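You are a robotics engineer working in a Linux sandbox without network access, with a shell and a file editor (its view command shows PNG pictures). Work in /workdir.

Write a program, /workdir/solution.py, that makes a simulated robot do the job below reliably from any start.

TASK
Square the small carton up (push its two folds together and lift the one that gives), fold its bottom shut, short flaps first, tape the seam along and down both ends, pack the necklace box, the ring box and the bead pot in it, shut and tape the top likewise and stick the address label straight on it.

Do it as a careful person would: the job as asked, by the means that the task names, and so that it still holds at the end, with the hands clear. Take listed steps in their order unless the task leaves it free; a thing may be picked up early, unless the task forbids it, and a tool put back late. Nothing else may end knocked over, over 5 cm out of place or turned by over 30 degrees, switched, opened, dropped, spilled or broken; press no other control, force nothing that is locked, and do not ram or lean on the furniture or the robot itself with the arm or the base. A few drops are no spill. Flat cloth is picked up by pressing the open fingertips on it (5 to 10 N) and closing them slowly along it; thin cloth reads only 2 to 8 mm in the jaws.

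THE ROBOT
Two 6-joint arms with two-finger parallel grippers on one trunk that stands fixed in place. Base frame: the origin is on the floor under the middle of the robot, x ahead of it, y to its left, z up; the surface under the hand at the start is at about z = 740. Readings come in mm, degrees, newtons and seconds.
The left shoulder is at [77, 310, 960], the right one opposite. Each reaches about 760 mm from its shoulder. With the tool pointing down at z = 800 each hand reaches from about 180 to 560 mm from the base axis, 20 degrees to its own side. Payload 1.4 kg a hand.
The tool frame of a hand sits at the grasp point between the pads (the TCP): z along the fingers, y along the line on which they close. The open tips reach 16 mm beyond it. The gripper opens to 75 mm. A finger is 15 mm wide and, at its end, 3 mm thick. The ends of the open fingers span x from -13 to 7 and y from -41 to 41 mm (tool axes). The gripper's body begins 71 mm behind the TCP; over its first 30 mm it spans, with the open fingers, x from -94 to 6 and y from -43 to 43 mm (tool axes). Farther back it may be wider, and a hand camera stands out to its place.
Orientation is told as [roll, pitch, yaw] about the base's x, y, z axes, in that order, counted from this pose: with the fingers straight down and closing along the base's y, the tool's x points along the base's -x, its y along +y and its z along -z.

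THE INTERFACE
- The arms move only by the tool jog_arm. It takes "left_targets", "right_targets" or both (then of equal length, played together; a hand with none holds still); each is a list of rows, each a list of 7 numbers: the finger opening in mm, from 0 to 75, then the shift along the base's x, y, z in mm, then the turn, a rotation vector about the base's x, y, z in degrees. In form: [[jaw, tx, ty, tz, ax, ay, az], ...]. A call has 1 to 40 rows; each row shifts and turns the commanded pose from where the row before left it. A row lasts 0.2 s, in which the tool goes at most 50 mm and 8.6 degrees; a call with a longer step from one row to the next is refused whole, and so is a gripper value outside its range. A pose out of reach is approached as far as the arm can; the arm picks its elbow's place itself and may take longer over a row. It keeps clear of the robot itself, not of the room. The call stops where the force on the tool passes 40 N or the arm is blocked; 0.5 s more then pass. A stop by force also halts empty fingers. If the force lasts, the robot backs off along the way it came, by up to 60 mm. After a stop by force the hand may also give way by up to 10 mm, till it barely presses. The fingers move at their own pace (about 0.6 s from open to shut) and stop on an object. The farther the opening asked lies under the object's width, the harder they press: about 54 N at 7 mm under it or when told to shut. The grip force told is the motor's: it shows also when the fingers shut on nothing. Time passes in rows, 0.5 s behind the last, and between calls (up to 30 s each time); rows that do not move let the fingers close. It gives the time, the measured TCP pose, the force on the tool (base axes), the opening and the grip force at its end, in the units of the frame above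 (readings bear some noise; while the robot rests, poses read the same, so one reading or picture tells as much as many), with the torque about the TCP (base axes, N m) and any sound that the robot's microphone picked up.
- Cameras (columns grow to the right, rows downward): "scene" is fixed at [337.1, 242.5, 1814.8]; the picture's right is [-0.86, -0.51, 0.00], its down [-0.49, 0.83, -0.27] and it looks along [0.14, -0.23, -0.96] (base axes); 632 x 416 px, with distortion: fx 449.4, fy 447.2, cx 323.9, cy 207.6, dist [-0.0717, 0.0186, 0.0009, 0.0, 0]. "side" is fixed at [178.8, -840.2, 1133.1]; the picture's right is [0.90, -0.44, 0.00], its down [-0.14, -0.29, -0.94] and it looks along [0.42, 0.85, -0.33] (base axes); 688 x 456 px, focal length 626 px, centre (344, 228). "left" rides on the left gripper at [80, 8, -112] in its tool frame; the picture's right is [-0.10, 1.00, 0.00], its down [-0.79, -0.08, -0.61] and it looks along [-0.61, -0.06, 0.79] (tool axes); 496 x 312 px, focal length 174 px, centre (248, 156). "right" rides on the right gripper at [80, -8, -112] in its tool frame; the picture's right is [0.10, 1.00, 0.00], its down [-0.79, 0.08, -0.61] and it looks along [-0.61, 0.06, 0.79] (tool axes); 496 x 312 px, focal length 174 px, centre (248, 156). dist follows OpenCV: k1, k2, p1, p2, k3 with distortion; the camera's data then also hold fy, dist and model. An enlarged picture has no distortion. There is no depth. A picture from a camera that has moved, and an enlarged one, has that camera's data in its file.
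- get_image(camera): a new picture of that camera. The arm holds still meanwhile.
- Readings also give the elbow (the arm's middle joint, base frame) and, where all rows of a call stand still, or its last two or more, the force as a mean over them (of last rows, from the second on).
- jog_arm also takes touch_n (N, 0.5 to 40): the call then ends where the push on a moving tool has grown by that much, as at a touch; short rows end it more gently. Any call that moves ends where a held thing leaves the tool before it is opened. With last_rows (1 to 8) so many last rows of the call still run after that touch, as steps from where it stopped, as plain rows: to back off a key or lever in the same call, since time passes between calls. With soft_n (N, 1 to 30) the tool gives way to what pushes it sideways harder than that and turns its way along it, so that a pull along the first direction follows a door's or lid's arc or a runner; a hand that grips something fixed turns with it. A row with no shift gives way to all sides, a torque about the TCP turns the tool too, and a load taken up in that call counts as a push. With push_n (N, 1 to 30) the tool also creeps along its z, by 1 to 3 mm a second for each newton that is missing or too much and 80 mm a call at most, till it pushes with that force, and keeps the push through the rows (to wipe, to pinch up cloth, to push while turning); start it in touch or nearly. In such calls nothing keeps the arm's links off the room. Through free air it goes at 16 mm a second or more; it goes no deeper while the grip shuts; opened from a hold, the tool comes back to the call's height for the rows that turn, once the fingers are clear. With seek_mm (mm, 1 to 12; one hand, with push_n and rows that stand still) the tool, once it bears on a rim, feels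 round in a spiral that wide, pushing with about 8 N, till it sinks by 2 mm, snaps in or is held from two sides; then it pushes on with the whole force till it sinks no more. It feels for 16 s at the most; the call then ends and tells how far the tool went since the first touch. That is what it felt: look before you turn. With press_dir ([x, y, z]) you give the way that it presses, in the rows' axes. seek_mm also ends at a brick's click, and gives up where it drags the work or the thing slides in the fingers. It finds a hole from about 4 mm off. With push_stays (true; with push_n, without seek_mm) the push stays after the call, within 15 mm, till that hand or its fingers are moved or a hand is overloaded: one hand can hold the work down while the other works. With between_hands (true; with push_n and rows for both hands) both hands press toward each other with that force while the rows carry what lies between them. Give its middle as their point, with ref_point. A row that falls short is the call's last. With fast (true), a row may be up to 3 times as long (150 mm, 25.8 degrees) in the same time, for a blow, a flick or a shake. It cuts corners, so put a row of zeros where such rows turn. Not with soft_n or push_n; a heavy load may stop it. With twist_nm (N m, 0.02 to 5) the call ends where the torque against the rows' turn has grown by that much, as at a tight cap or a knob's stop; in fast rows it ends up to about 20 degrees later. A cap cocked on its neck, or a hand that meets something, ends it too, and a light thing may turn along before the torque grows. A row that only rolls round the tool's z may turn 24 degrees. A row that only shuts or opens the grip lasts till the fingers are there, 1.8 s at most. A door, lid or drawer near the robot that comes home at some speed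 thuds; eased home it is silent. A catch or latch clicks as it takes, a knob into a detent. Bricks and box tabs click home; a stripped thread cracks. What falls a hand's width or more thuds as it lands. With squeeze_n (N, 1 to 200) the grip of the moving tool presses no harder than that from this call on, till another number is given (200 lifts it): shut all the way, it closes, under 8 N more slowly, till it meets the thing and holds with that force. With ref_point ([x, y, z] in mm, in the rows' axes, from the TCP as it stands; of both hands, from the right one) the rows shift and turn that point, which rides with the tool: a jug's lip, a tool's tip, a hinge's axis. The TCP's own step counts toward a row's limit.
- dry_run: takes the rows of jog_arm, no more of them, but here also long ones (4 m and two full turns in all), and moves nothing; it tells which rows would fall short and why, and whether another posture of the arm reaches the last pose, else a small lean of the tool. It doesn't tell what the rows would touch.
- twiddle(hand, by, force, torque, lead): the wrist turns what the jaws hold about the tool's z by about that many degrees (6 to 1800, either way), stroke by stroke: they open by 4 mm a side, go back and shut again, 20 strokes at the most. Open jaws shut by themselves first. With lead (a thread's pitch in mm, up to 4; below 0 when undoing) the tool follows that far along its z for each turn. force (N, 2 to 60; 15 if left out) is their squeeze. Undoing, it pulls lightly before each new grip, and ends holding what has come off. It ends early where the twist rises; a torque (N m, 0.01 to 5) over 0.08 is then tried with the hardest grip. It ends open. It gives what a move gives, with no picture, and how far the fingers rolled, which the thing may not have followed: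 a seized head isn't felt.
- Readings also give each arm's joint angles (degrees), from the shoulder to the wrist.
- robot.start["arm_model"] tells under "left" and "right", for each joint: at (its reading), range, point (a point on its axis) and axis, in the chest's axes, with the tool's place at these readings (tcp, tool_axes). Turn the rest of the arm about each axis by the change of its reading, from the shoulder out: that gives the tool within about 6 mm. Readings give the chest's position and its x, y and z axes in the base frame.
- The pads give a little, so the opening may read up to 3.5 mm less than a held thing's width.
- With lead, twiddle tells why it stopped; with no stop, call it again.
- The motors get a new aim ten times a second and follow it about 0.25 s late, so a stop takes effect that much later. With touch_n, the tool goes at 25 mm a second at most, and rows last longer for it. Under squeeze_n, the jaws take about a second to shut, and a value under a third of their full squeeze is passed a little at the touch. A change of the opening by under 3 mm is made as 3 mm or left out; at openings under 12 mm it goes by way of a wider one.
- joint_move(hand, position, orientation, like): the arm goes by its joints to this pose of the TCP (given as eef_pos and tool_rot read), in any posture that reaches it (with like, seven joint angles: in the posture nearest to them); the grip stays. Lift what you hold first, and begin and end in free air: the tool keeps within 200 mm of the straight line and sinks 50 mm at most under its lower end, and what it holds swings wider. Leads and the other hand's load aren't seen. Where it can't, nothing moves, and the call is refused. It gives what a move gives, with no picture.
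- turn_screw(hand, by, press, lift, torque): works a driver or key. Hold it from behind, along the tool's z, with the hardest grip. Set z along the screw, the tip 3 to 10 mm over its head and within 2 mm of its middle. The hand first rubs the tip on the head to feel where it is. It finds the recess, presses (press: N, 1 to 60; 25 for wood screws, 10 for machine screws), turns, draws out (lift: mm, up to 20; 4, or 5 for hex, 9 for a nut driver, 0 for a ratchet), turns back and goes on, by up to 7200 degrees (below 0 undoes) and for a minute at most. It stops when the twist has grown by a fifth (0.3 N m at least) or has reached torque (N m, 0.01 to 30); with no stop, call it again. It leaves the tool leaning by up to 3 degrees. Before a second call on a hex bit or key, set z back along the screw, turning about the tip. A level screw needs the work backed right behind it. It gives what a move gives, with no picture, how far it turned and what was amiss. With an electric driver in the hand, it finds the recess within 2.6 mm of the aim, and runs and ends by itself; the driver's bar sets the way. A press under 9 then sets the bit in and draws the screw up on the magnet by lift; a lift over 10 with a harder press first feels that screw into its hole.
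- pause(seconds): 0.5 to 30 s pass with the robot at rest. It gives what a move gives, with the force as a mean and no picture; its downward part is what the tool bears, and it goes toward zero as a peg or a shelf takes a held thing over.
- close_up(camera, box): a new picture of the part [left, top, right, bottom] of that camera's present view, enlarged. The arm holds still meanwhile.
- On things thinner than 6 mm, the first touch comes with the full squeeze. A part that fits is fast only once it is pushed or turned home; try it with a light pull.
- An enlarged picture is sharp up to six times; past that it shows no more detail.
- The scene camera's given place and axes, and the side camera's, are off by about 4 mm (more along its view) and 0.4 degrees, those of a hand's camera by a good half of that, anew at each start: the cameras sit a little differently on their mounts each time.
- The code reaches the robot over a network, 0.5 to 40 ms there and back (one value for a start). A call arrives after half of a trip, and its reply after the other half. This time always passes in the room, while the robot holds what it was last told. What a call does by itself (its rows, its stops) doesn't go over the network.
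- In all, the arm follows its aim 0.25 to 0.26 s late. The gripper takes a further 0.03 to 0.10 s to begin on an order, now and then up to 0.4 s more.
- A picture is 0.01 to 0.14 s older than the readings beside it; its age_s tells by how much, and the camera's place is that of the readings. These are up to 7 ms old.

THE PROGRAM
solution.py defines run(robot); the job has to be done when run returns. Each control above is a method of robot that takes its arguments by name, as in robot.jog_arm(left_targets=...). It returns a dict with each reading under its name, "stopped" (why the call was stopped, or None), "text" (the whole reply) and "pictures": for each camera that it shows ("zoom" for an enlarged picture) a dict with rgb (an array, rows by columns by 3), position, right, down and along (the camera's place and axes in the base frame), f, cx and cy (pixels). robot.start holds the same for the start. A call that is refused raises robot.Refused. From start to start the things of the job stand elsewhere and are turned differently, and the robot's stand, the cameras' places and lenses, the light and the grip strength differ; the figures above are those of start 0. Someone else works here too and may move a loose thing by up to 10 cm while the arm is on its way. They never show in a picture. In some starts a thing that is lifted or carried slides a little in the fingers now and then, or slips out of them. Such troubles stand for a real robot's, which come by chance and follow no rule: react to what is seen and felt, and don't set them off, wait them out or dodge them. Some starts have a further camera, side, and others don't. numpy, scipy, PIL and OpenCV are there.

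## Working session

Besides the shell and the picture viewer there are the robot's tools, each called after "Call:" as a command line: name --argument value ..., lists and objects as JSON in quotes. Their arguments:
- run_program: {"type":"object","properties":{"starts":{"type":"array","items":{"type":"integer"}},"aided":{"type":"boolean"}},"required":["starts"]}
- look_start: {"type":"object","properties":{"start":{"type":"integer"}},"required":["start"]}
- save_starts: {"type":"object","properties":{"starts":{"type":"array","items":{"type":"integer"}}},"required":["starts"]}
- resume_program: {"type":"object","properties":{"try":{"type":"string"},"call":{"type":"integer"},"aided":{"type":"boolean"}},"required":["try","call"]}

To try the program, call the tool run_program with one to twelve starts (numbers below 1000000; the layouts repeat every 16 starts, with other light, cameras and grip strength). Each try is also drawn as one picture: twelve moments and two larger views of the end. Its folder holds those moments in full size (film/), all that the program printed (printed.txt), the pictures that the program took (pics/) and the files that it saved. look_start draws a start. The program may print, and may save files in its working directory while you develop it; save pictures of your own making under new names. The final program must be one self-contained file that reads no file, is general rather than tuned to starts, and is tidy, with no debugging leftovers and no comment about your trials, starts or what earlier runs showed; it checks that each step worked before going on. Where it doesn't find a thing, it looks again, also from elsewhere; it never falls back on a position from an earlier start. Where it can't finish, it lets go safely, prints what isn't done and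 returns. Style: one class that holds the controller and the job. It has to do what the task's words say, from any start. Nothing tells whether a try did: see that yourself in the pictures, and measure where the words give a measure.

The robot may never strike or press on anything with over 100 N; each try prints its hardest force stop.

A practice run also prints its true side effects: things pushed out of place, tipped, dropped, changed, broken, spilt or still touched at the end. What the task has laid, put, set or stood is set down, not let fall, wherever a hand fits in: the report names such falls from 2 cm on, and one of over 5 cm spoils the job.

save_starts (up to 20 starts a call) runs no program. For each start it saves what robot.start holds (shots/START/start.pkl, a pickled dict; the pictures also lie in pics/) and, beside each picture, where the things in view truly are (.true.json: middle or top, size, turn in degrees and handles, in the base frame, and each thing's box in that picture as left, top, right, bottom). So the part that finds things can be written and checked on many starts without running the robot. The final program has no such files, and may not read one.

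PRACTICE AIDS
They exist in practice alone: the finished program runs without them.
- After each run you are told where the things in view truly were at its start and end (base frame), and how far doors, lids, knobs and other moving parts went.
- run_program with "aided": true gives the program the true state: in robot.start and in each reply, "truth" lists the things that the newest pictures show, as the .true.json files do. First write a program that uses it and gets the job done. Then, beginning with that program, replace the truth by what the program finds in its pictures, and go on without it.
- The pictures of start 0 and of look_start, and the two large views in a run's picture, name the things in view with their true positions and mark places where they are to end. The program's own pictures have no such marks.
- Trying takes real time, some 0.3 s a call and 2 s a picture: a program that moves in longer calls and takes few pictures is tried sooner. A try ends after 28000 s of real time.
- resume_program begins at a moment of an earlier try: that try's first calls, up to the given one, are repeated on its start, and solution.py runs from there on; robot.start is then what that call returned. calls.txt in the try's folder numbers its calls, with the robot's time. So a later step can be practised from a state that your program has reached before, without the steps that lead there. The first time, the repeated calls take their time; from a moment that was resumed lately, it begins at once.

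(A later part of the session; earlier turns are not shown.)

```bash
cd /workdir && cat src/00_head.py src/05_sight.py src/06_things.py
```

```text
"""Squares a carton up, shuts and tapes its bottom, packs it, shuts and tapes its top and labels it.

Units are mm, degrees and newtons, in the robot's base frame as the scene camera sees it.
"""
import re
from collections import Counter, namedtuple
from functools import partial
from itertools import product

import cv2
import numpy as np
from scipy.optimize import least_squares
from scipy.spatial.transform import Rotation

X, Y, Z = np.eye(3)
NONE = np.zeros(3)
TABLE = 740.0
DOWN = np.diag([-1.0, 1.0, -1.0])           # tool axes with the fingers straight down
TIP = np.array([0.0, 0.0, 16.0])            # the fingertips in the tool's frame
TIPS = np.array(list(product((-8, 7), (-3, 3), (16,))), float)     # their corners, when they are shut
LENS = np.array([80.0, 0.0, -112.0])        # a hand's camera in the tool's frame
SIDE = {"left": 1, "right": -1}
OTHER = {"left": "right", "right": "left"}

# The arms: link lengths, joint ranges and joint stiffness (N m / rad).
UPPER, FORE, LINK = 264.0, np.hypot(245, 60), 74.0
BEND = np.degrees(np.arctan2(60, 245))
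HAND = np.array([44.0, 0.0, 166.3])
RANGE = np.array([[-148, 173], [-88, 118], [2, 175], [-88, 88], [2, 178], [-118, 118]], float)
STIFF = np.array([80.0, 80.0, 80.0, 10.0, 10.0, 10.0])
# How far an arm may differ from its readings: six joint zeros, its base's place and its camera's place.
SKEW_SPREAD = np.array([0.7, 0.4, 0.5, 2.5, 1.5, 3.0, 15, 12, 4, 2.5, 2.5, 2.5])

# Where a hand is wanted: TCP, tool axes, opening, and the force and the torque about the TCP that it exerts.
Way = namedtuple("Way", "p R jaw force torque")
# A block: its middle, its axes and half of its size.
Block = namedtuple("Block", "p R half")
# A picture: the camera, three colour maps (logarithms, 0 on the table top) and where the robot hides nothing.
View = namedtuple("View", "p R f centre red yellow light free")

TRUNK = Block(np.zeros(3), np.eye(3), np.array([182.0, 600, 892]))          # what the robot keeps its hands out of
BULK = np.array([(0, 0, 16), *product((6, -94), (-43, 43), (-71, -101)), *product((-14, -74), (-30, 30), (-195,)),
                 *product((80,), (-15, 15), (-112,))], float)               # the hand's outermost points


class Trouble(Exception):
    """A step has failed."""


# -------------------------------------------------------------------- geometry

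def vec(*values):
    return np.array(values, float)


def norm(v):
    return np.linalg.norm(v, axis=-1)


def unit(v):
    return v / norm(v)


def sin(degrees):
    return np.sin(np.radians(degrees))


def cos(degrees):
    return np.cos(np.radians(degrees))


def heading(v):
    return np.degrees(np.arctan2(v[1], v[0]))


def level(degrees):
    """The level direction with this heading."""
    return vec(cos(degrees), sin(degrees), 0)


def nearest(angle, to, period=360):
    return to + (angle - to + period / 2) % period - period / 2


def turn(axis, degrees=1.0):
    """The matrix of a turn about an axis, or of a rotation vector in degrees."""
    return cv2.Rodrigues(np.radians(np.asarray(axis, float) * degrees))[0]


def turn_vector(R):
    return np.degrees(Rotation.from_matrix(R).as_rotvec())


def axes(z, x):
    """Tool axes with the fingers along z and the camera's side towards x."""
    z = unit(z)
    x = unit(x - z * (x @ z))
    return np.column_stack([x, np.cross(z, x), z])


def grid(xs, ys, zs):
    return np.array(list(product(xs, ys, zs)), float)


def grown(points, by):
    return (points[:, None] + grid(*[(-by, by)] * 3)).reshape(-1, 3)


def corners(block, grow=0.0):
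    return block.p + (grid(*[(-1, 1)] * 3) * (block.half + grow)) @ block.R.T


def around(points, yaw):
    """The upright block, turned by yaw, that holds some points."""
    R = turn(Z, yaw)
    low, high = (points @ R).min(axis=0), (points @ R).max(axis=0)
    return Block(R @ (low + high) / 2, R, (high - low) / 2)


def outside(points, block):
    """How far the nearest of some points lies outside a block (below 0: inside)."""
    beyond = np.abs((points - block.p) @ block.R) - block.half
    return (norm(np.maximum(beyond, 0)) + np.minimum(beyond.max(axis=1), 0)).min()


# -------------------------------------------------------------------- the arms

def joints_for(hand, p, R):
    """The joint angles for a tool pose."""
    side = SIDE[hand]
    wrist = p - R @ HAND - vec(60, 300 * side, 960)
    swing = heading(wrist)
    local = turn(Z, -swing) @ R
    pitch = np.degrees(np.arctan2(-local[2, 2], local[0, 2]))
    yaw = np.degrees(np.arcsin(np.clip(local[1, 2], -1, 1)))
    rest = (turn(Y, pitch) @ turn(Z, yaw)).T @ local
    roll = np.degrees(np.arctan2(rest[2, 1], rest[1, 1]))
    out, up = np.hypot(*wrist[:2]) - 20 - LINK * cos(pitch), wrist[2] + LINK * sin(pitch)
    elbow = np.degrees(np.arccos(np.clip((out ** 2 + up ** 2 - UPPER ** 2 - FORE ** 2) / (2 * UPPER * FORE), -1, 1)))
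    shoulder = np.degrees(np.arctan2(out, up) - np.arctan2(FORE * sin(elbow), UPPER + FORE * cos(elbow)))
    return vec(-side * swing, shoulder, elbow + BEND, pitch - (shoulder + elbow + BEND - 90), 90 + side * yaw, -side * roll)


def chain(hand, q):
    """Points on the six joints' axes, those axes, the TCP and the tool axes at some joint angles."""
    side = SIDE[hand]
    base, R1 = vec(60, 300 * side, 960), turn(Z, -side * q[0])
    shoulder = base + R1 @ vec(20, 0, 0)
    elbow = shoulder + R1 @ turn(Y, q[1]) @ vec(0, 0, UPPER)
    R3 = R1 @ turn(Y, q[1] + q[2] - 90)
    fourth = elbow + R3 @ vec(245, 0, 60)
    R4 = R3 @ turn(Y, q[3])
    wrist = fourth + R4 @ vec(LINK, 0, 0)
    R = R4 @ turn(Z, side * (q[4] - 90)) @ turn(X, -side * q[5]) @ turn(Y, 90)
    points = np.array([base, shoulder, elbow, fourth, wrist, wrist])
    hinges = np.array([-side * Z, R1[:, 1], R1[:, 1], R1[:, 1], side * R4[:, 2], -side * R[:, 2]])
    return points, hinges, wrist + R @ HAND, R


def leeway(hand, q):
    """About how many degrees a posture keeps from the joints' ends, a stretched elbow and the robot's trunk."""
    points, _, p, R = chain(hand, q)
    trunk = min(outside(p + BULK @ R.T, TRUNK), outside(points[3:5], TRUNK) - 22)
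    return min((q - RANGE[:, 0]).min(), (RANGE[:, 1] - q).min(), (q[2] - BEND - 12) / 2, trunk / 2.5)


def spine(hand, q):
    """Points along the middle of an arm, from the shoulder into the hand."""
    points, _, p, R = chain(hand, q)
    knots = [*points[1:5], p + R @ vec(0, 0, -86)]
    return np.vstack([np.linspace(a, b, count) for a, b, count in zip(knots, knots[1:], (8, 12, 4, 5))])


def hand_parts(jaw):
    """The fingers, the gripper's body, its motor and the camera as convex parts in the tool's frame."""
    sections = ((-8, 16, 3), (-25, -5, 7), (-60, -35, 15), (-100, -52, 24), (-94, -71, 24))
    fingers = [np.vstack([grid((7, x / 2, x), (s * jaw / 2, s * (jaw / 2 + thick)), (z,)) for x, z, thick in sections])
               for s in (1, -1)]
    return fingers + [grid((6, -44, -94), (-43, 0, 43), (-71, -101)), grid((-14, -74), (-30, 30), (-130, -166, -195)),
                      grid((10, 40, 68, 92), (-20, 20), (-100, -124))]


def wrist_motor(hand, p, R):
    """Points of the motor that stands out from the wrist at a tool pose."""
    wrist = p - R @ HAND
    aside = level(heading(wrist - vec(60, 300 * SIDE[hand], 0)) + 90)
    out = unit(np.cross(R[:, 2], aside))
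    return wrist + grid((50, 100), (-27, 27), (-27, 27)) @ np.array([out, aside, np.cross(out, aside)])


def touch(point, R, jaw=0.0, push=NONE, at=TIP):
    """The way that brings the tool's point `at` to a point and pushes there."""
    lever = R @ at
    return Way(point - lever, R, jaw, np.asarray(push, float), np.cross(lever, push) / 1000)


def grasp_axes(side, tilt=0.0, lean=0.0):
    """Tool axes for a grip from above with the camera on a side; a tilt takes the hand away from that side."""
    R = axes(-Z, side)
    return turn(R[:, 0], lean) @ turn(R[:, 1], tilt) @ R


def between(a, b, share):
    R = turn(turn_vector(b.R @ a.R.T), share) @ a.R
    return Way(a.p + (b.p - a.p) * share, R, b.jaw, a.force + (b.force - a.force) * share,
               a.torque + (b.torque - a.torque) * share)


# -------------------------------------------------------------------- pictures

def project(view, points):
    local = (points - view.p) @ view.R
    return local[..., :2] / np.maximum(local[..., 2:], 5) * view.f + view.centre


def on_level(view, pixel, z=TABLE):
    """The point at a height that a pixel shows."""
    ray = view.R @ vec(*(pixel - view.centre) / view.f, 1)
    return view.p + ray * (z - view.p[2]) / ray[2]


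def nudged(view, change):
    """The same picture, as taken by a camera that is shifted and turned."""
    return view._replace(p=view.p + change[:3], R=turn(change[3:]) @ view.R)


def sample(view, image, points):
    """The values of an image at a sheet of points in the room."""
    where = (project(view, points) - 0.5).astype(np.float32)
    return cv2.remap(image.astype(np.float32), where[..., 0], where[..., 1], cv2.INTER_LINEAR)


def silhouette(view, parts, window=None, fine=1):
    """The share of each pixel that convex parts cover; the window is (left, top, columns, rows, pixel size)."""
    left, top, columns, rows, size = window or (0, 0, *view.light.shape[::-1], 1)
    canvas = np.zeros((rows * fine, columns * fine), np.uint8)
    for part in parts:
        points = np.clip((project(view, part) - (left, top)) * fine / size - 0.5, -8000, 8000)
        cv2.fillConvexPoly(canvas, cv2.convexHull(np.round(points * 16).astype(np.int32)), 255, cv2.LINE_8, 4)
    return cv2.resize(canvas, (columns, rows), interpolation=cv2.INTER_AREA).astype(np.float32) / 255


def search(sight, shape, guess, yaws, region):
    """The pose, within a region of the table, at which a shape covers a mask best."""
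    view, mask, known = sight
    rows, columns = np.array(mask.shape) // 2
    evidence = cv2.resize((mask * known + 0.3 * ~known).astype(np.float32), (columns, rows), interpolation=cv2.INTER_AREA)
    allowed = silhouette(view, region, (0, 0, columns, rows, 2)) > 0
    anchor = project(view, vec(*guess[:2], TABLE))
    best = (-np.inf, guess)
    for yaw in yaws:
        parts = shape([*guess[:2], yaw, *guess[3:]])
        radius = min(int(np.abs(project(view, np.vstack(parts)) - anchor).max() / 2) + 5, columns)
        cover = silhouette(view, parts, (*(anchor - 2 * radius - 1), 2 * radius + 1, 2 * radius + 1, 2))
        rim = cv2.dilate(cover, np.ones((7, 7))) - cover
        score = cv2.filter2D(evidence, -1, cover / (cover.sum() + 1) - 0.5 * rim / (rim.sum() + 1), borderType=cv2.BORDER_CONSTANT)
        _, top, _, pixel = cv2.minMaxLoc(np.where(allowed, score, -1))
        if top > best[0]:
            best = (top, [*on_level(view, 2 * vec(*pixel) + 1)[:2], yaw, *guess[3:]])
    return vec(*best[1])


def fit(sights, shape, guess, spread, blurs=(7, 4, 2, 1, 1), moved=lambda view, x: view):
    """Fit the silhouette of shape(x) to masks; a sight is a view, a mask and where that mask can be trusted.

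    Gives x, its information matrix, and the share of the silhouette that is wrong or could not be seen."""
    guess, spread = np.array(guess, float), np.maximum(spread, 1e-6)
    crops = []
    for view, mask, known in sights:
        points = project(view, np.vstack(shape(guess)))
        extent = np.ptp(points, axis=0).max()
        low = np.maximum(points.min(axis=0) - 0.25 * extent - 6, 0).astype(int)
        high = np.minimum(points.max(axis=0) + 0.25 * extent + 6, mask.shape[::-1]).astype(int)
        size = max(1, round((high - low).max() / 220))
        columns, rows = (high - low) // size
        if min(columns, rows) > 8:
            cut = np.s_[low[1]:low[1] + rows * size, low[0]:low[0] + columns * size]
            crops.append((view, (*low, columns, rows, size), *(
                cv2.resize(image[cut].astype(np.float32), (columns, rows), interpolation=cv2.INTER_AREA)
                for image in (mask * known, known))))
    if not crops:
        return guess, np.diag(spread ** -2), 1.0

    def misfit(x, blur):
        parts = shape(x)
        return np.concatenate([
            cv2.GaussianBlur(silhouette(moved(view, x), parts, window, 4) * known - mask, (0, 0), blur)
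            [::blur, ::blur].ravel() for view, window, mask, known in crops]) * blur ** 1.5

    x = guess.copy()
    for blur in blurs:
        for _ in range(3):
            miss, steps = misfit(x, blur), spread * 0.02 * (blur + 1)
            slopes = np.column_stack([misfit(x + step, blur) - misfit(x - step, blur) if step.max() > 1e-5 else 0 * miss
                                      for step in np.diag(steps)]) / (2 * steps)
            information = slopes.T @ slopes + np.diag(spread ** -2)
            x -= np.linalg.solve(information, slopes.T @ miss + (x - guess) / spread ** 2)
    wrong = seen = whole = 0.0
    for view, window, mask, known in crops:
        cover = silhouette(moved(view, x), shape(x), window, 4)
        close = cv2.blur(cover, (max(window[2:4]) // 10,) * 2) > 0.01
        wrong += np.abs(cover * known - mask)[close].sum()
        seen, whole = seen + (cover * known).sum(), whole + cover.sum()
    return x, information, wrong / seen if seen > 0.3 * whole > 0 else 1.0


# -------------------------------------------------------------------- the things
# A thing's pose begins with x, y and yaw; its shape is a list of convex parts.

def placed(parts, x, y, yaw):
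    return [part @ turn(Z, yaw).T + vec(x, y, TABLE) for part in parts]


def disc(x, y, radius, heights):
    return np.array([vec(x, y, z) + radius * level(a) for a in range(0, 360, 15) for z in heights])


def rigid(*parts):
    return lambda pose: placed(parts, *pose[:3])


def panel(x0, z0, x1, z1, half):
    return np.vstack([grid((x,), (-half, half), (z - 1.7, z + 1.7)) for x, z in ((x0, z0), (x1, z1))])


def carton(pose):
    """The opened carton: the middle of its walls (x, y, yaw of the seam), its tilt about the seam, how far its walls
    are off square, and how far its flaps are folded in: the upper ones (left, right, near, far), all lower ones."""
    x, y, yaw, tilt, skewed, *upper, lower = pose
    parts = []
    for out, (half, reach, hinge), angle in zip((-X, X, -Y, Y), ((72, 101.7, 47),) * 2 + ((102, 71.7, 50.5),) * 2, upper):
        along = np.cross(Z, out) * half
        for knots in ([(0, -hinge), (0, hinge)], *([(0, end * hinge), (70 * sin(a), end * (hinge + 70 * cos(a)))]
                                                   for end, a in ((1, angle), (-1, lower)))):
            parts.append(np.array([out * (reach - inward) + Z * z for inward, z in knots])[:, None]
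                         + grid((-1, 1), (-1.7, 1.7), (-1.2, 1.2)) @ np.array([along, out, Z]))
    form = turn(X, -tilt) @ np.array([[1, -sin(skewed), 0], [0, cos(skewed), 0], [0, 0, 1]])
    parts = np.reshape(parts, (12, 16, 3)) @ form.T
    return placed(parts - Z * parts[..., 2].min(), x, y, yaw)


def ramp(values, low, high):
    return np.clip((values - low) / (high - low), 0, 1)


def table_colour(view):
    return (np.hypot(view.red, view.yellow) < 0.075) & (np.abs(view.light) < 0.45)


def card_colour(view):
    return ramp(view.yellow, 0.11, 0.18) * ramp(view.red, 0.1, 0.16) * ramp(view.red, 1.0, 0.8)


def label_colour(view):
    white = ramp(view.light, 0.1, 0.22).astype(np.float32)
    return cv2.morphologyEx(white, cv2.MORPH_CLOSE, cv2.getStructuringElement(cv2.MORPH_ELLIPSE, (7, 7)))


# For each thing: its shape, how much a pixel looks like it, and after how many degrees it looks the same again.
# The flat carton's pose is the middle of the wall that lies on the table, heading for the fold that has to come up.
Kind = namedtuple("Kind", "shape colour period")
KINDS = {
    "tape gun": Kind(rigid(disc(41.5, 4.3, 52, (5, 53)), grid((-151, -22), (-33, -11), (17, 41))),
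                     lambda view: ramp(view.red, 0.3, 0.38), 360),
    "flat carton": Kind(rigid(panel(-97.5, 1.7, 99, 1.7, 121), panel(99, 1.7, 237, 6.5, 116.5), panel(-97, 5.5, 41, 10.5, 116.5),
                              panel(41, 11, 237.5, 11, 121), panel(-100, 3, 240, 9, 50)), card_colour, 180),
    "carton": Kind(carton, card_colour, 180),
    "feeder": Kind(rigid(grid((-60, 60), (-60, 60), (0, 73))),
                   lambda view: np.maximum(ramp(view.light, -0.45, -0.65), 0.8 * label_colour(view)), 90),
    "label": Kind(rigid(grid((-45, 45), (-30, 30), (75,))), label_colour, 180),
    "necklace box": Kind(rigid(grid((-70, 70), (-22, 22), (0, 26))),
                         lambda view: ramp(view.yellow - view.red, 0.1, 0.18) * ramp(view.yellow, 0.14, 0.22), 180),
    "ring box": Kind(rigid(grid((-25, 25), (-25, 25), (0, 36))),
                     lambda view: np.maximum(ramp(view.yellow, -0.06, -0.14) * ramp(view.light, -0.2, -0.4),
                                             ramp(view.light, -0.7, -0.9)), 90),
    "bead pot": Kind(rigid(disc(0, 0, 24, (50, 55)), disc(0, 0, 22, (2, 36))),
                     lambda view: ramp(view.red - view.yellow, 0.035, 0.065) * ramp(view.light, -0.8, -0.6), 15),
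}
GUN_HEAD = grid((70, 156), (-66, 0), (0, 58))       # the gun's dark parts, which its shape leaves out
LABEL_HEIGHT = TABLE + 75
FIXED = ("feeder", "tape gun")
GOODS = {"necklace box": vec(140, 44, 26), "ring box": vec(50, 50, 36), "bead pot": vec(48, 48, 55)}
# How each of them goes into the carton: its place along and across the seam, the side of the hand's camera,
# the hand's tilt and lean, and how deep and how far off its middle it is gripped.
Stow = namedtuple("Stow", "along across side tilt lean depth offset")
STOWAGE = {"necklace box": Stow(-17, 30, -1, 8, 8, 13, 0), "ring box": Stow(39, -26, 1, 10, -5, 13, 14),
           "bead pot": Stow(-21, -26, -1, 10, -5, 14, 0)}
# The table, the part of it where the instructions stand, and the robot's stand.
ROOM = [Block(vec(1000, 0, 0), np.eye(3), vec(780, 2000, TABLE)), Block(vec(1020, -200, TABLE), np.eye(3), vec(300, 450, 280)),
        Block(vec(0, 0, 460), np.eye(3), vec(110, 400, 480))]
# Where the carton stands to be folded and packed, to be taped and to be rolled over: x, y and the yaw of its seam.
FOLDING, TAPING, ROLLING = vec(465, -175, -54), vec(442, -104, -37), vec(432, -192, -54)
WORK = np.vstack([disc(*place[:2], share * radius, (TABLE + 8,))                  # the part of the table that this takes
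                  for place, radius in ((TAPING, 175), (ROLLING, 140)) for share in (0.3, 0.55, 0.8, 1)])
```

```bash
cd /workdir && cat src/10_motion.py src/20_look.py
```

```text
class Packer:
    def __init__(self, robot):
        self.robot = robot
        self.read = dict(robot.start)
        self.scene = robot.start["pictures"]["scene"]
        self.skew = {hand: np.zeros(12) for hand in SIDE}
        self.held = {hand: np.zeros((0, 3)) for hand in SIDE}       # points of what a hand carries, in its frame
        self.poses, self.things = {}, {}                            # what stands on the table, and blocks around it
        self.taken = {}                                             # for a hand: what it carries, from where, and the way there
        self.gun_home = self.grip = self.pinch = None               # where the tape gun lay; how it and the label are held
        self.squeeze = 21.0                                         # how hard the flat carton's folds are pushed together
        self.former = None                                          # the carton's pose before the last step
        self.surveyed, self.seams, self.packed, self.labelled = False, 0, {}, False        # how far the job has got
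        self.top = None                                             # the table top's outline
        self.tints = {}                                             # the table top's colour in each camera
        self.asked, self.way = {}, {}
        for hand in SIDE:
            self.take_over(hand, min(75.0, self.read[hand + "_width"]))

    # ---------------------------------------------------------------- moving

    def call(self, name, **arguments):
        reply = getattr(self.robot, name)(**arguments)
        self.read.update(reply)
        return reply

    def reading(self, hand):
        turned = Rotation.from_euler("xyz", self.read[hand + "_tool_rot"], degrees=True).as_matrix()
        return np.array(self.read[hand + "_eef_pos"], float), turned @ DOWN

    def place(self, hand, q):
        """Where the tool truly is when the motors read these angles."""
        p, R = chain(hand, q + self.skew[hand][:6])[2:]
        return p + self.skew[hand][6:9], R

    def joints(self, hand, way):
        """The motors' angles that truly bring the tool to a way."""
        return joints_for(hand, way.p - self.skew[hand][6:9], way.R) - self.skew[hand][:6]

    def pose(self, hand):
        return self.place(hand, joints_for(hand, *self.reading(hand)))

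    def tip(self, hand, at=TIP):
        p, R = self.pose(hand)
        return p + R @ at

    def width(self, hand):
        return self.read[hand + "_width"]

    def take_over(self, hand, jaw):
        """Go on from where the hand is, as the robot does after a stop."""
        self.asked[hand] = self.reading(hand)
        self.way[hand] = Way(*self.pose(hand), jaw, NONE, NONE)

    def command(self, hand, way):
        """The pose to ask of the soft arm so that it comes to lie, and to push, as the way says."""
        q = self.joints(hand, way)
        points, hinges, p, _ = chain(hand, q)
        q = q + np.degrees((np.cross(hinges, p - points) @ way.force / 1000 + hinges @ way.torque) / STIFF)
        wanted = chain(hand, q)[2]
        low, high = np.maximum(RANGE[:, 0] + 1.5, vec(-180, -180, BEND + 6, -180, -180, -180)), RANGE[:, 1] - 1.5
        for _ in range(3):                  # at a joint's end the others make up for the place
            if (q >= low).all() and (q <= high).all():
                break
            q = np.clip(q, low, high)
            points, hinges, p, _ = chain(hand, q)
            slopes = np.radians(np.cross(hinges, p - points)).T * ((q > low) & (q < high))
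            q = q + np.linalg.solve(slopes.T @ slopes + np.diag([1.0, 1, 1, 4, 4, 4]), slopes.T @ (wanted - p))
        return chain(hand, np.clip(q, low, high))[2:]

    def move(self, left=None, right=None, speed=200.0, spin=40.0, rest=0, **options):
        """Take the hands through their ways together, on straight lines."""
        plans = {hand: [ways] if isinstance(ways, Way) else list(ways)
                 for hand, ways in (("left", left), ("right", right)) if ways is not None}
        stations = {hand: [(self.way[hand], self.asked[hand])] for hand in plans}
        for k in range(max(map(len, plans.values()))):
            legs = {hand: (stations[hand][-1][0], plans[hand][min(k, len(plans[hand]) - 1)]) for hand in plans}
            seconds = max(max(norm(b.p - a.p) / speed, norm(turn_vector(b.R @ a.R.T)) / spin,
                              norm(self.command(hand, b)[0] - self.command(hand, a)[0]) / speed)
                          for hand, (a, b) in legs.items())
            count = max(1, int(np.ceil(seconds / 0.2 - 1e-6)))
            for step in range(1, count + 1):
                self.add_station(stations, {hand: between(*legs[hand], step / count) for hand in plans})
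        for line in stations.values():
            line += line[-1:] * rest
        for first in range(0, len(next(iter(stations.values()))) - 1, 40):
            self.play({hand: line[first:first + 41] for hand, line in stations.items()}, options)

    def go(self, hand, ways, **options):
        self.move(**{hand: ways}, **options)

    def add_station(self, stations, ways):
        """Append one step for each hand, cut into as many rows as the robot's limits ask for."""
        goals = {hand: self.command(hand, way) for hand, way in ways.items()}
        starts = {hand: stations[hand][-1][1] for hand in ways}
        steps = {hand: (goals[hand][0] - starts[hand][0], turn_vector(goals[hand][1] @ starts[hand][1].T)) for hand in ways}
        count = int(max(max(norm(shift) / 49, norm(twist) / 8.5) for shift, twist in steps.values())) + 1
        for hand, (shift, twist) in steps.items():
            p, R = starts[hand]
            stations[hand] += [(ways[hand], (p + shift * k / count, turn(twist, k / count) @ R)) for k in range(1, count + 1)]

    def play(self, stations, options):
        rows = {hand + "_targets": [[float(way.jaw), *map(float, p - p0), *map(float, turn_vector(R @ R0.T))]
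                                    for (_, (p0, R0)), (way, (p, R)) in zip(line, line[1:])]
                for hand, line in stations.items()}
        reply = self.call("jog_arm", **rows, **options)
        short = re.search(r"out of reach[^\n]*?row (\d+)", reply["text"])
        for hand, line in stations.items():
            self.way[hand], self.asked[hand] = line[min(int(short.group(1)), len(line) - 1) if short else -1]
            if reply["stopped"]:
                self.take_over(hand, self.way[hand].jaw)
        if reply["stopped"] or short:
            raise Trouble(f"an arm was stopped ({reply['stopped'] or 'out of reach'})")

    def shifted(self, hand, by=NONE, **changes):
        """The hand's present way, shifted and without its push."""
        return self.way[hand]._replace(**{"p": self.way[hand].p + by, "force": NONE, "torque": NONE, **changes})

    def settle(self, hand, way, at=TIP, within=1.5):
        """Go to a way through free air, and make up for what the joints' friction leaves over."""
        aim = way
        for _ in range(3):
            self.go(hand, aim, speed=100, rest=1)
            miss = way.p + way.R @ at - self.tip(hand, at)
            if norm(miss) < within or norm(miss) > 15:
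                break
            aim = aim._replace(p=aim.p + miss)
        return aim.p - way.p

    # ---------------------------------------------------------------- finding a path

    def hand_points(self, hand, p, R, jaw):
        return np.vstack([p + np.vstack([*hand_parts(jaw), self.held[hand]]) @ R.T, wrist_motor(hand, p, R)])

    def room(self, hand, q, jaw):
        """How far a posture keeps from each obstacle, less the distance that is wanted there."""
        other, way = OTHER[hand], self.way[OTHER[hand]]
        points, theirs = self.hand_points(hand, *self.place(hand, q), jaw), self.hand_points(other, *way[:3])
        arm, their_arm = spine(hand, q), spine(other, self.joints(other, way))
        return vec(*[min(outside(points, block) - 22, outside(arm[14:], block) - 55)
                     for block in sum(self.things.values(), ROOM)],
                   norm(arm[:, None] - their_arm).min() - 165, norm(points[:, None] - theirs).min() - 40,
                   norm(points[:, None] - their_arm).min() - 70, norm(theirs[:, None] - arm).min() - 70,
                   norm(points[:, None] - arm[:14]).min() - 70, 3 * leeway(hand, q) - 9)

    def fits(self, hand, way):
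        return self.room(hand, self.joints(hand, way), way.jaw).min() > 0

    def others(self, name):
        return [other for other in self.things if other != name]

    def gap(self, points, names):
        """How far some points keep from the named things."""
        return min([outside(points, block) for name in names for block in self.things.get(name, ())] + [100])

    def ease(self, hand, ways, names=()):
        """The least leeway of the arm, or the least gap between the hand and the named things, in some ways."""
        return min(min(leeway(hand, self.joints(hand, way)), self.gap(self.hand_points(hand, *way[:3]), names)) for way in ways)

    def reaching(self, hand, points, R):
        """Tool axes that are tilted outwards just enough to reach all of some points with the fingertips."""
        across = np.cross(unit((points[0] - vec(60, 300 * SIDE[hand], 0)) * vec(1, 1, 0)), Z)
        tilted = [turn(across, tilt) @ R for tilt in range(0, 46, 3)]
        return max(tilted, key=lambda R: min(self.ease(hand, [touch(point, R) for point in points]), 7))

    def travel(self, hand, goal, upright=False, speed=240):
        """Go to a way around all obstacles, turning the joints evenly; upright keeps the hand's load level."""
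        start = self.way[hand]
        ends = [self.joints(hand, way) for way in (start, goal)]
        jaw = max(start.jaw, goal.jaw) if not len(self.held[hand]) else self.width(hand)
        least = [np.minimum(self.room(hand, q, jaw), 0) - 3 for q in ends]

        def postures(knots, step):
            return [q for a, b in zip(knots, knots[1:]) for q in np.linspace(a, b, int(np.abs(b - a).max() / step) + 2)[1:]]

        def clear(q):
            R = self.place(hand, q)[1]
            if upright and (R @ start.R.T)[2, 2] < cos(35):
                return False
            wanted = np.minimum(*[np.minimum(low + 0.8 * np.abs(q - end).max(), 0) for low, end in zip(least, ends)])
            return (self.room(hand, q, jaw) >= wanted).all()

        def raised(way, height):
            inward = unit((vec(60, 300 * SIDE[hand], 0) - way.p) * vec(1, 1, 0))
            return self.joints(hand, way._replace(p=way.p + Z * height + inward * 0.4 * max(height - 80, 0)))

        random = np.random.default_rng(0)
        routes = [[]] + [[raised(start, a), raised(goal, b)] for a, b in product((0, 50, 110, 160, 210), repeat=2)]
        routes += [[(ends[0] + ends[1]) / 2 + random.normal(size=6) * vec(15, 25, 25, 30, 25, 10) * (1 + k / 400)] for k in range(600)]
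        routes += [[end + random.normal(size=6) * vec(15, 20, 20, 25, 20, 10) for end in ends] for _ in range(900)]
        routes = [[ends[0], *route, ends[1]] for route in routes]
        for knots in sorted(routes, key=lambda knots: norm(np.diff(knots, axis=0) * vec(2, 2, 2, 1, 1, 0.5)).sum()):
            if all(map(clear, knots[1:-1])) and all(map(clear, postures(knots, 15))) and all(map(clear, postures(knots, 3))):
                path = [self.place(hand, q) for q in postures(knots, 8)]
                ways = [between(start, goal, (k + 1) / len(path))._replace(p=p, R=R) for k, (p, R) in enumerate(path)]
                return self.go(hand, ways[:-1] + [goal], speed=speed, spin=42)
        raise Trouble(f"no free path for the {hand} arm")

    def approach(self, left, right):
        """Bring both hands to their ways, one after the other."""
        goals = {"left": left, "right": right}
        first = max(SIDE, key=lambda hand: self.room(hand, self.joints(hand, goals[hand]), goals[hand].jaw)[-6:-2].min())
        if self.room(first, self.joints(first, goals[first]), goals[first].jaw)[-6:-2].min() < -20:
            self.park(OTHER[first])
        for hand in (first, OTHER[first]):
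            self.travel(hand, goals[hand])
        self.confirm()

    def park(self, *hands):
        """Take hands out of the work's and the scene camera's way."""
        for hand in hands:
            side = SIDE[hand]
            way = touch(vec(230, 540 * side, 990), turn(Z, 50 * side) @ turn(Y, -20) @ DOWN, 0 if len(self.held[hand]) else 75)
            if norm(way.p - self.way[hand].p) > 10:
                self.travel(hand, way)

    # ---------------------------------------------------------------- looking

    def view(self, camera, picture):
        """Make a view of a picture: the camera's true place, colours against the table top's, the robot masked."""
        colour = np.log(cv2.GaussianBlur(picture["rgb"].astype(np.float32), (0, 0), 0.7) + 6)
        view = View(np.array(picture["position"]), np.column_stack([picture[key] for key in ("right", "down", "along")]),
                    picture["f"], vec(picture["cx"], picture["cy"]),
                    colour[..., 0] - colour[..., 1], colour[..., 1] - colour[..., 2], colour[..., 1], None)
        if camera in SIDE:
            view = self.mounted(camera, view, self.reading(camera), self.skew[camera])
        parts = []
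        for hand in SIDE:
            p, R = self.pose(hand)
            own = hand_parts(self.width(hand))[:3 if hand == camera else 5]
            parts += [p + grown(part, 5 if hand == camera else 10) @ R.T for part in own]
            if hand != camera:
                parts += [point + grid(*[(-50, 50)] * 3) for point in spine(hand, joints_for(hand, p, R))]
                parts += [grown(wrist_motor(hand, p, R), 12)]
        free = silhouette(view, [part for part in parts if ((part - view.p) @ view.R)[:, 2].min() > 5]) == 0
        top = silhouette(view, [grid((x, x + 50), (y, y + 50), (TABLE,)) for x in range(350, 700, 50) for y in range(-650, 400, 50)
                                if (vec(x, y, TABLE) - view.p) @ view.R[:, 2] > 80]) > 0
        top &= free & (np.abs(view.red) < 0.2) & (np.abs(view.yellow - 0.05) < 0.25) & (view.light > np.log(70))
        if top.mean() > 0.08 or camera not in self.tints:
            self.tints[camera] = [np.median(channel[top if top.any() else free]) for channel in view[4:7]]
        return View(*view[:4], *(channel - tint for channel, tint in zip(view[4:7], self.tints[camera])), free)

    @staticmethod
    def mounted(hand, view, reading, skew):
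        """A hand camera's view, moved from its reported place to its true one."""
        p, R = chain(hand, joints_for(hand, *reading) + skew[:6])[2:]
        change = R @ reading[1].T
        return view._replace(p=p + skew[6:9] + R @ skew[9:] + change @ (view.p - reading[0]), R=change @ view.R)

    def look(self, camera):
        return self.view(camera, self.call("get_image", camera=camera)["pictures"][camera])

    def overview(self, point=None, size=None):
        """An undistorted picture by the scene camera: of all that it sees, or of a stretch around a point."""
        whole = self.scene["rgb"].shape[1::-1]
        box = vec(0, 0, *whole)
        if point is not None:
            local = (point - self.scene["position"]) @ np.column_stack([self.scene[key] for key in ("right", "down", "along")])
            middle = local[:2] / local[2] * self.scene["f"] + (self.scene["cx"], self.scene["cy"])
            half = np.minimum(vec(whole[0] / whole[1], 1) * self.scene["f"] * size / 2 / local[2], box[2:] / 2)
            middle = np.clip(middle, half, whole - half)
            box = np.concatenate([middle - half, middle + half])
        return self.view("scene", self.call("close_up", camera="scene", box=[int(v) for v in box])["pictures"]["zoom"])

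    def viewpoints(self, hand, point, distances, heights=(50, 62, 74, 86)):
        """Ways from which the hand's camera sees a point above the fingers, with their joint angles."""
        found = []
        for distance, height, bearing, roll in product(distances, heights, range(0, 360, 20), range(0, 360, 30)):
            towards = level(bearing) * cos(height) - Z * sin(height)
            R = axes(towards, level(roll) + Z * 0.01) @ turn(Y, 10)
            way = touch(point - towards * distance, R, 75, at=LENS)
            q = self.joints(hand, way)
            if (q > RANGE[:, 0] + 10).all() and (q < RANGE[:, 1] - 10).all() and q[2] > BEND + 25:
                found.append((way, q))
        return found

    def look_at(self, hand, point, distance, wish=lambda way: 0.0, **options):
        """Take a picture of a point with a hand, from the nearest good place."""
        here = self.joints(hand, self.way[hand])
        choices = self.viewpoints(hand, point, (distance, distance * 1.2), **options)
        for way, _ in sorted(choices, key=lambda choice: wish(choice[0]) + 0.3 * norm(choice[1] - here)):
            if self.fits(hand, way):
                self.travel(hand, way)
                return self.look(hand)
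        raise Trouble(f"the {hand} hand finds no place to look from")

    def know(self, name, pose):
        """Keep a thing's pose and a block around it; None takes it off the table."""
        self.poses.pop(name, None)
        self.things.pop(name, None)
        if pose is not None:
            parts = KINDS[name].shape(pose)
            parts = parts + placed([GUN_HEAD], *pose) if name == "tape gun" else [np.vstack(parts)]
            self.poses[name], self.things[name] = vec(*pose), [around(part, pose[2]) for part in parts]

    def sight(self, view, name, but=()):
        """A view with the mask of a thing's colour, and where neither the robot nor another thing interferes."""
        others = [grown(part, 4)
                  for other, pose in self.poses.items() if other not in (name, *but) for part in KINDS[other].shape(pose)]
        if "tape gun" in self.poses and name != "tape gun":
            others += placed([GUN_HEAD], *self.poses["tape gun"])
        if name == "carton" and self.packed:
            others += placed([grid((-88, 88), (-58, 58), (0, 62))], *self.poses["carton"][:3])
        known = view.free & (silhouette(view, [part for part in others if ((part - view.p) @ view.R[:, 2]).min() > 5]) == 0)
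        if name in ("bead pot", "ring box", "feeder", "carton"):
            known &= silhouette(view, self.patches(view, limit=700 if name == "carton" else 1000)) > 0
        return view, KINDS[name].colour(view), known

    def patches(self, view, near=None, within=None, limit=1000):
        """Squares that cover the table top, or its part near a point, in front of a camera."""
        middles = grid(np.arange(200, limit, 20), np.arange(-900, 800, 20), (TABLE,))
        middles = middles[(middles - view.p) @ view.R[:, 2] > 40]
        if near is not None:
            middles = middles[norm(middles[:, :2] - near[:2]) < within]
        return [middle + grid((-10, 10), (-10, 10), (0,)) for middle in middles if self.inland(middle) > 10]

    def inland(self, point):
        """How far a point lies inside the table top's outline."""
        return cv2.pointPolygonTest(self.top, (float(point[0]), float(point[1])), True)

    def find_table(self, view):
        sheet = np.stack(np.meshgrid(np.arange(0, 1300, 4.0), np.arange(-1100, 1000, 4.0), TABLE), axis=-1)[:, :, 0]
        plain = table_colour(view) & view.free
        plain = cv2.morphologyEx((sample(view, plain, sheet) > 0.5).astype(np.uint8), cv2.MORPH_OPEN, np.ones((5, 5)))
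        _, regions, stats, _ = cv2.connectedComponentsWithStats(plain)
        if len(stats) < 2:
            raise Trouble("the table isn't seen")
        self.top = cv2.convexHull(sheet[regions == 1 + stats[1:, cv2.CC_STAT_AREA].argmax()][:, :2].astype(np.float32))

    def locate(self, name, views, guess, within=0, spread=(12, 12, 6), turns=None, but=()):
        """A thing's pose in some views, looked for within a distance of a guess; and how badly it matches."""
        kind = KINDS[name]
        sights = [self.sight(view, name, but) for view in views]
        if within:
            turns = kind.period / 2 if turns is None else turns
            region = self.patches(views[0], vec(*guess), within)
            guess = search(sights[0], kind.shape, guess, guess[2] + np.arange(-turns, turns + 1, 7.5), region)
        pose, _, misfit = fit(sights, kind.shape, guess, spread)
        return pose, misfit

    def hunt(self, name, guess, spread=(12, 12, 6)):
        """Find a thing anywhere on the table: with the scene camera, or else with the hands' cameras."""
        self.know(name, None)
        pose, misfit = self.locate(name, [self.overview()], guess, 1500, spread)
        places = sorted(product((400, 580), range(-560, 400, 180)), key=lambda place: norm(place - vec(*guess[:2])))
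        while misfit > 0.4 and places:
            place = vec(*places.pop(0), TABLE)
            hand = "left" if place[1] > -100 else "right"
            self.park(OTHER[hand])
            pose, misfit = self.locate(name, [self.look_at(hand, place, 300)], [*place[:2], *guess[2:]], 200, spread)
        if misfit > 0.4:
            raise Trouble(f"the {name} isn't found")
        self.know(name, pose)
        return pose

    def confirm(self, view=None):
        """Make sure that the carton still stands where it was measured, as far as the arms let it be seen."""
        name = "carton" if "carton" in self.poses else "flat carton"
        middle = self.things[name][0].p
        view, card, known = self.sight(view or self.overview(middle, 620), name)
        cover = silhouette(view, KINDS[name].shape(self.poses[name])) > 0
        pixel = norm(middle - view.p) / view.f
        close = cv2.blur(cover.astype(np.float32), (int(120 / pixel),) * 2) > 0.01
        wrong = known & close & np.where(cover, table_colour(view), card - KINDS["tape gun"].colour(view) > 0.5)
        wrong = cv2.morphologyEx(wrong.astype(np.uint8), cv2.MORPH_OPEN, np.ones((int(12 / pixel),) * 2)); log('confirm', round(wrong.sum() * pixel ** 2))
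        if wrong.sum() * pixel ** 2 > 900:
            raise Trouble("the carton has been moved")

    def survey(self):
        """Find the table and all things on it, and learn where the hands truly are."""
        self.things["unknown"] = [Block(vec(520, 0, TABLE), np.eye(3), vec(280, 900, 75))]
        self.park(*sorted(SIDE, key=lambda hand: -SIDE[hand] * self.way[hand].p[1]))
        view = self.overview()
        self.find_table(view)
        missing = []
        for name in ("tape gun", "flat carton", "feeder", *GOODS):
            pose, misfit = self.locate(name, [view], (500, -100, 0), 1500)
            if misfit < 0.4:
                self.know(name, pose)
            else:
                missing.append(name)
        if "flat carton" in missing:
            missing.remove("flat carton")
            self.hunt("flat carton", (500, -100, 0))
        self.measure_flat()
        if not missing:
            del self.things["unknown"]
        for hand in SIDE:
            self.calibrate(hand)
        for name in missing:
            self.hunt(name, (500, -100, 0))
        self.things.pop("unknown", None)
        self.surveyed = True

    def measure_flat(self):
        """Measure the flat carton; the slots between its upper flaps tell which end is which."""
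        x, y, yaw = self.poses["flat carton"]
        view = self.overview(vec(x, y, TABLE) + 70 * level(yaw), 520)
        pose, misfit = self.locate("flat carton", [view], (x, y, yaw), 130, turns=30)
        if misfit > 0.15:
            pose = self.hunt("flat carton", (x, y, yaw))
            view = self.overview(vec(*pose[:2], TABLE) + 70 * level(pose[2]), 520)
        ends = [pose, vec(*pose[:2] + 140 * level(pose[2])[:2], pose[2] + 180)]
        slots = grid(np.arange(33, 48), (-105, -90, -75, 75, 90, 105), (12,))
        dark = [sample(view, view.light, placed([slots], *end)[0].reshape(-1, 6, 3)).min(axis=0).mean() for end in ends]
        pose = self.locate("flat carton", [view], ends[int(np.argmin(dark))])[0]
        self.know("flat carton", (*pose[:2], nearest(pose[2], -80)))

    def calibrate(self, hand):
        """Learn how the arm differs from its readings, from pictures of the flat carton in many postures."""
        for _ in range(3):
            pose = self.poses["flat carton"]
            choices = self.viewpoints(hand, vec(*pose[:2], TABLE) + 70 * level(pose[2]), (290, 350, 410), (38, 50, 62, 74, 86))
            choices = [choice for choice in choices if self.fits(hand, choice[0])]
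            chosen, shots = [], []
            for _ in range(min(7, len(choices))):
                chosen.append(max(choices, key=lambda choice: min(
                    [norm((choice[1] - q) * vec(0.5, 1, 1, 1, 1.5, 0.6)) for _, q in chosen] or [-abs(choice[1][5])])))
            for way, _ in sorted(chosen, key=lambda choice: choice[1][5]):
                self.travel(hand, way)
                shots.append((self.look(hand), self.reading(hand)))
            self.park(hand)
            self.measure_flat()
            skew, agreeing = self.skew_from(hand, shots)
            if agreeing >= 4 and norm(self.poses["flat carton"] - pose) < 3:
                self.skew[hand] = skew
                self.way[hand] = Way(*self.place(hand, joints_for(hand, *self.asked[hand])), 75, NONE, NONE)
                return
        raise Trouble(f"the {hand} arm can't be calibrated")

    def skew_from(self, hand, shots):
        """The skew that explains pictures of the flat carton, and how many of them agree with it."""
        parts = KINDS["flat carton"].shape(self.poses["flat carton"])

        def misses(skew):
            out = [skew / SKEW_SPREAD]
            for (view, reading), seen, weight in matches:
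                true = self.mounted(hand, view, reading, skew)
                out.append(0.3 * weight @ np.concatenate([true.p - seen.p, turn_vector(true.R @ seen.R.T)]))
            return np.concatenate(out)

        skew = np.zeros(12)
        for blurs, spread, limit in (((10, 7, 4, 2), 1.0, 0.1), ((7, 4, 2), 0.6, 0.06), ((4, 2, 1, 1), 0.6, 0.03)):
            matches = []
            for shot in shots:
                view = self.mounted(hand, *shot, skew)
                change, information, misfit = fit([self.sight(view, "flat carton")], lambda _: parts, np.zeros(6),
                                                  vec(12, 12, 12, 3, 3, 3) * spread, blurs, nudged)
                if misfit < limit:
                    matches.append((shot, nudged(view, change), np.linalg.cholesky(information).T))
            skew = least_squares(misses, skew, loss="cauchy", f_scale=1.5).x
        return skew, int((norm(misses(skew)[12:].reshape(-1, 6)) < 4).sum())
```

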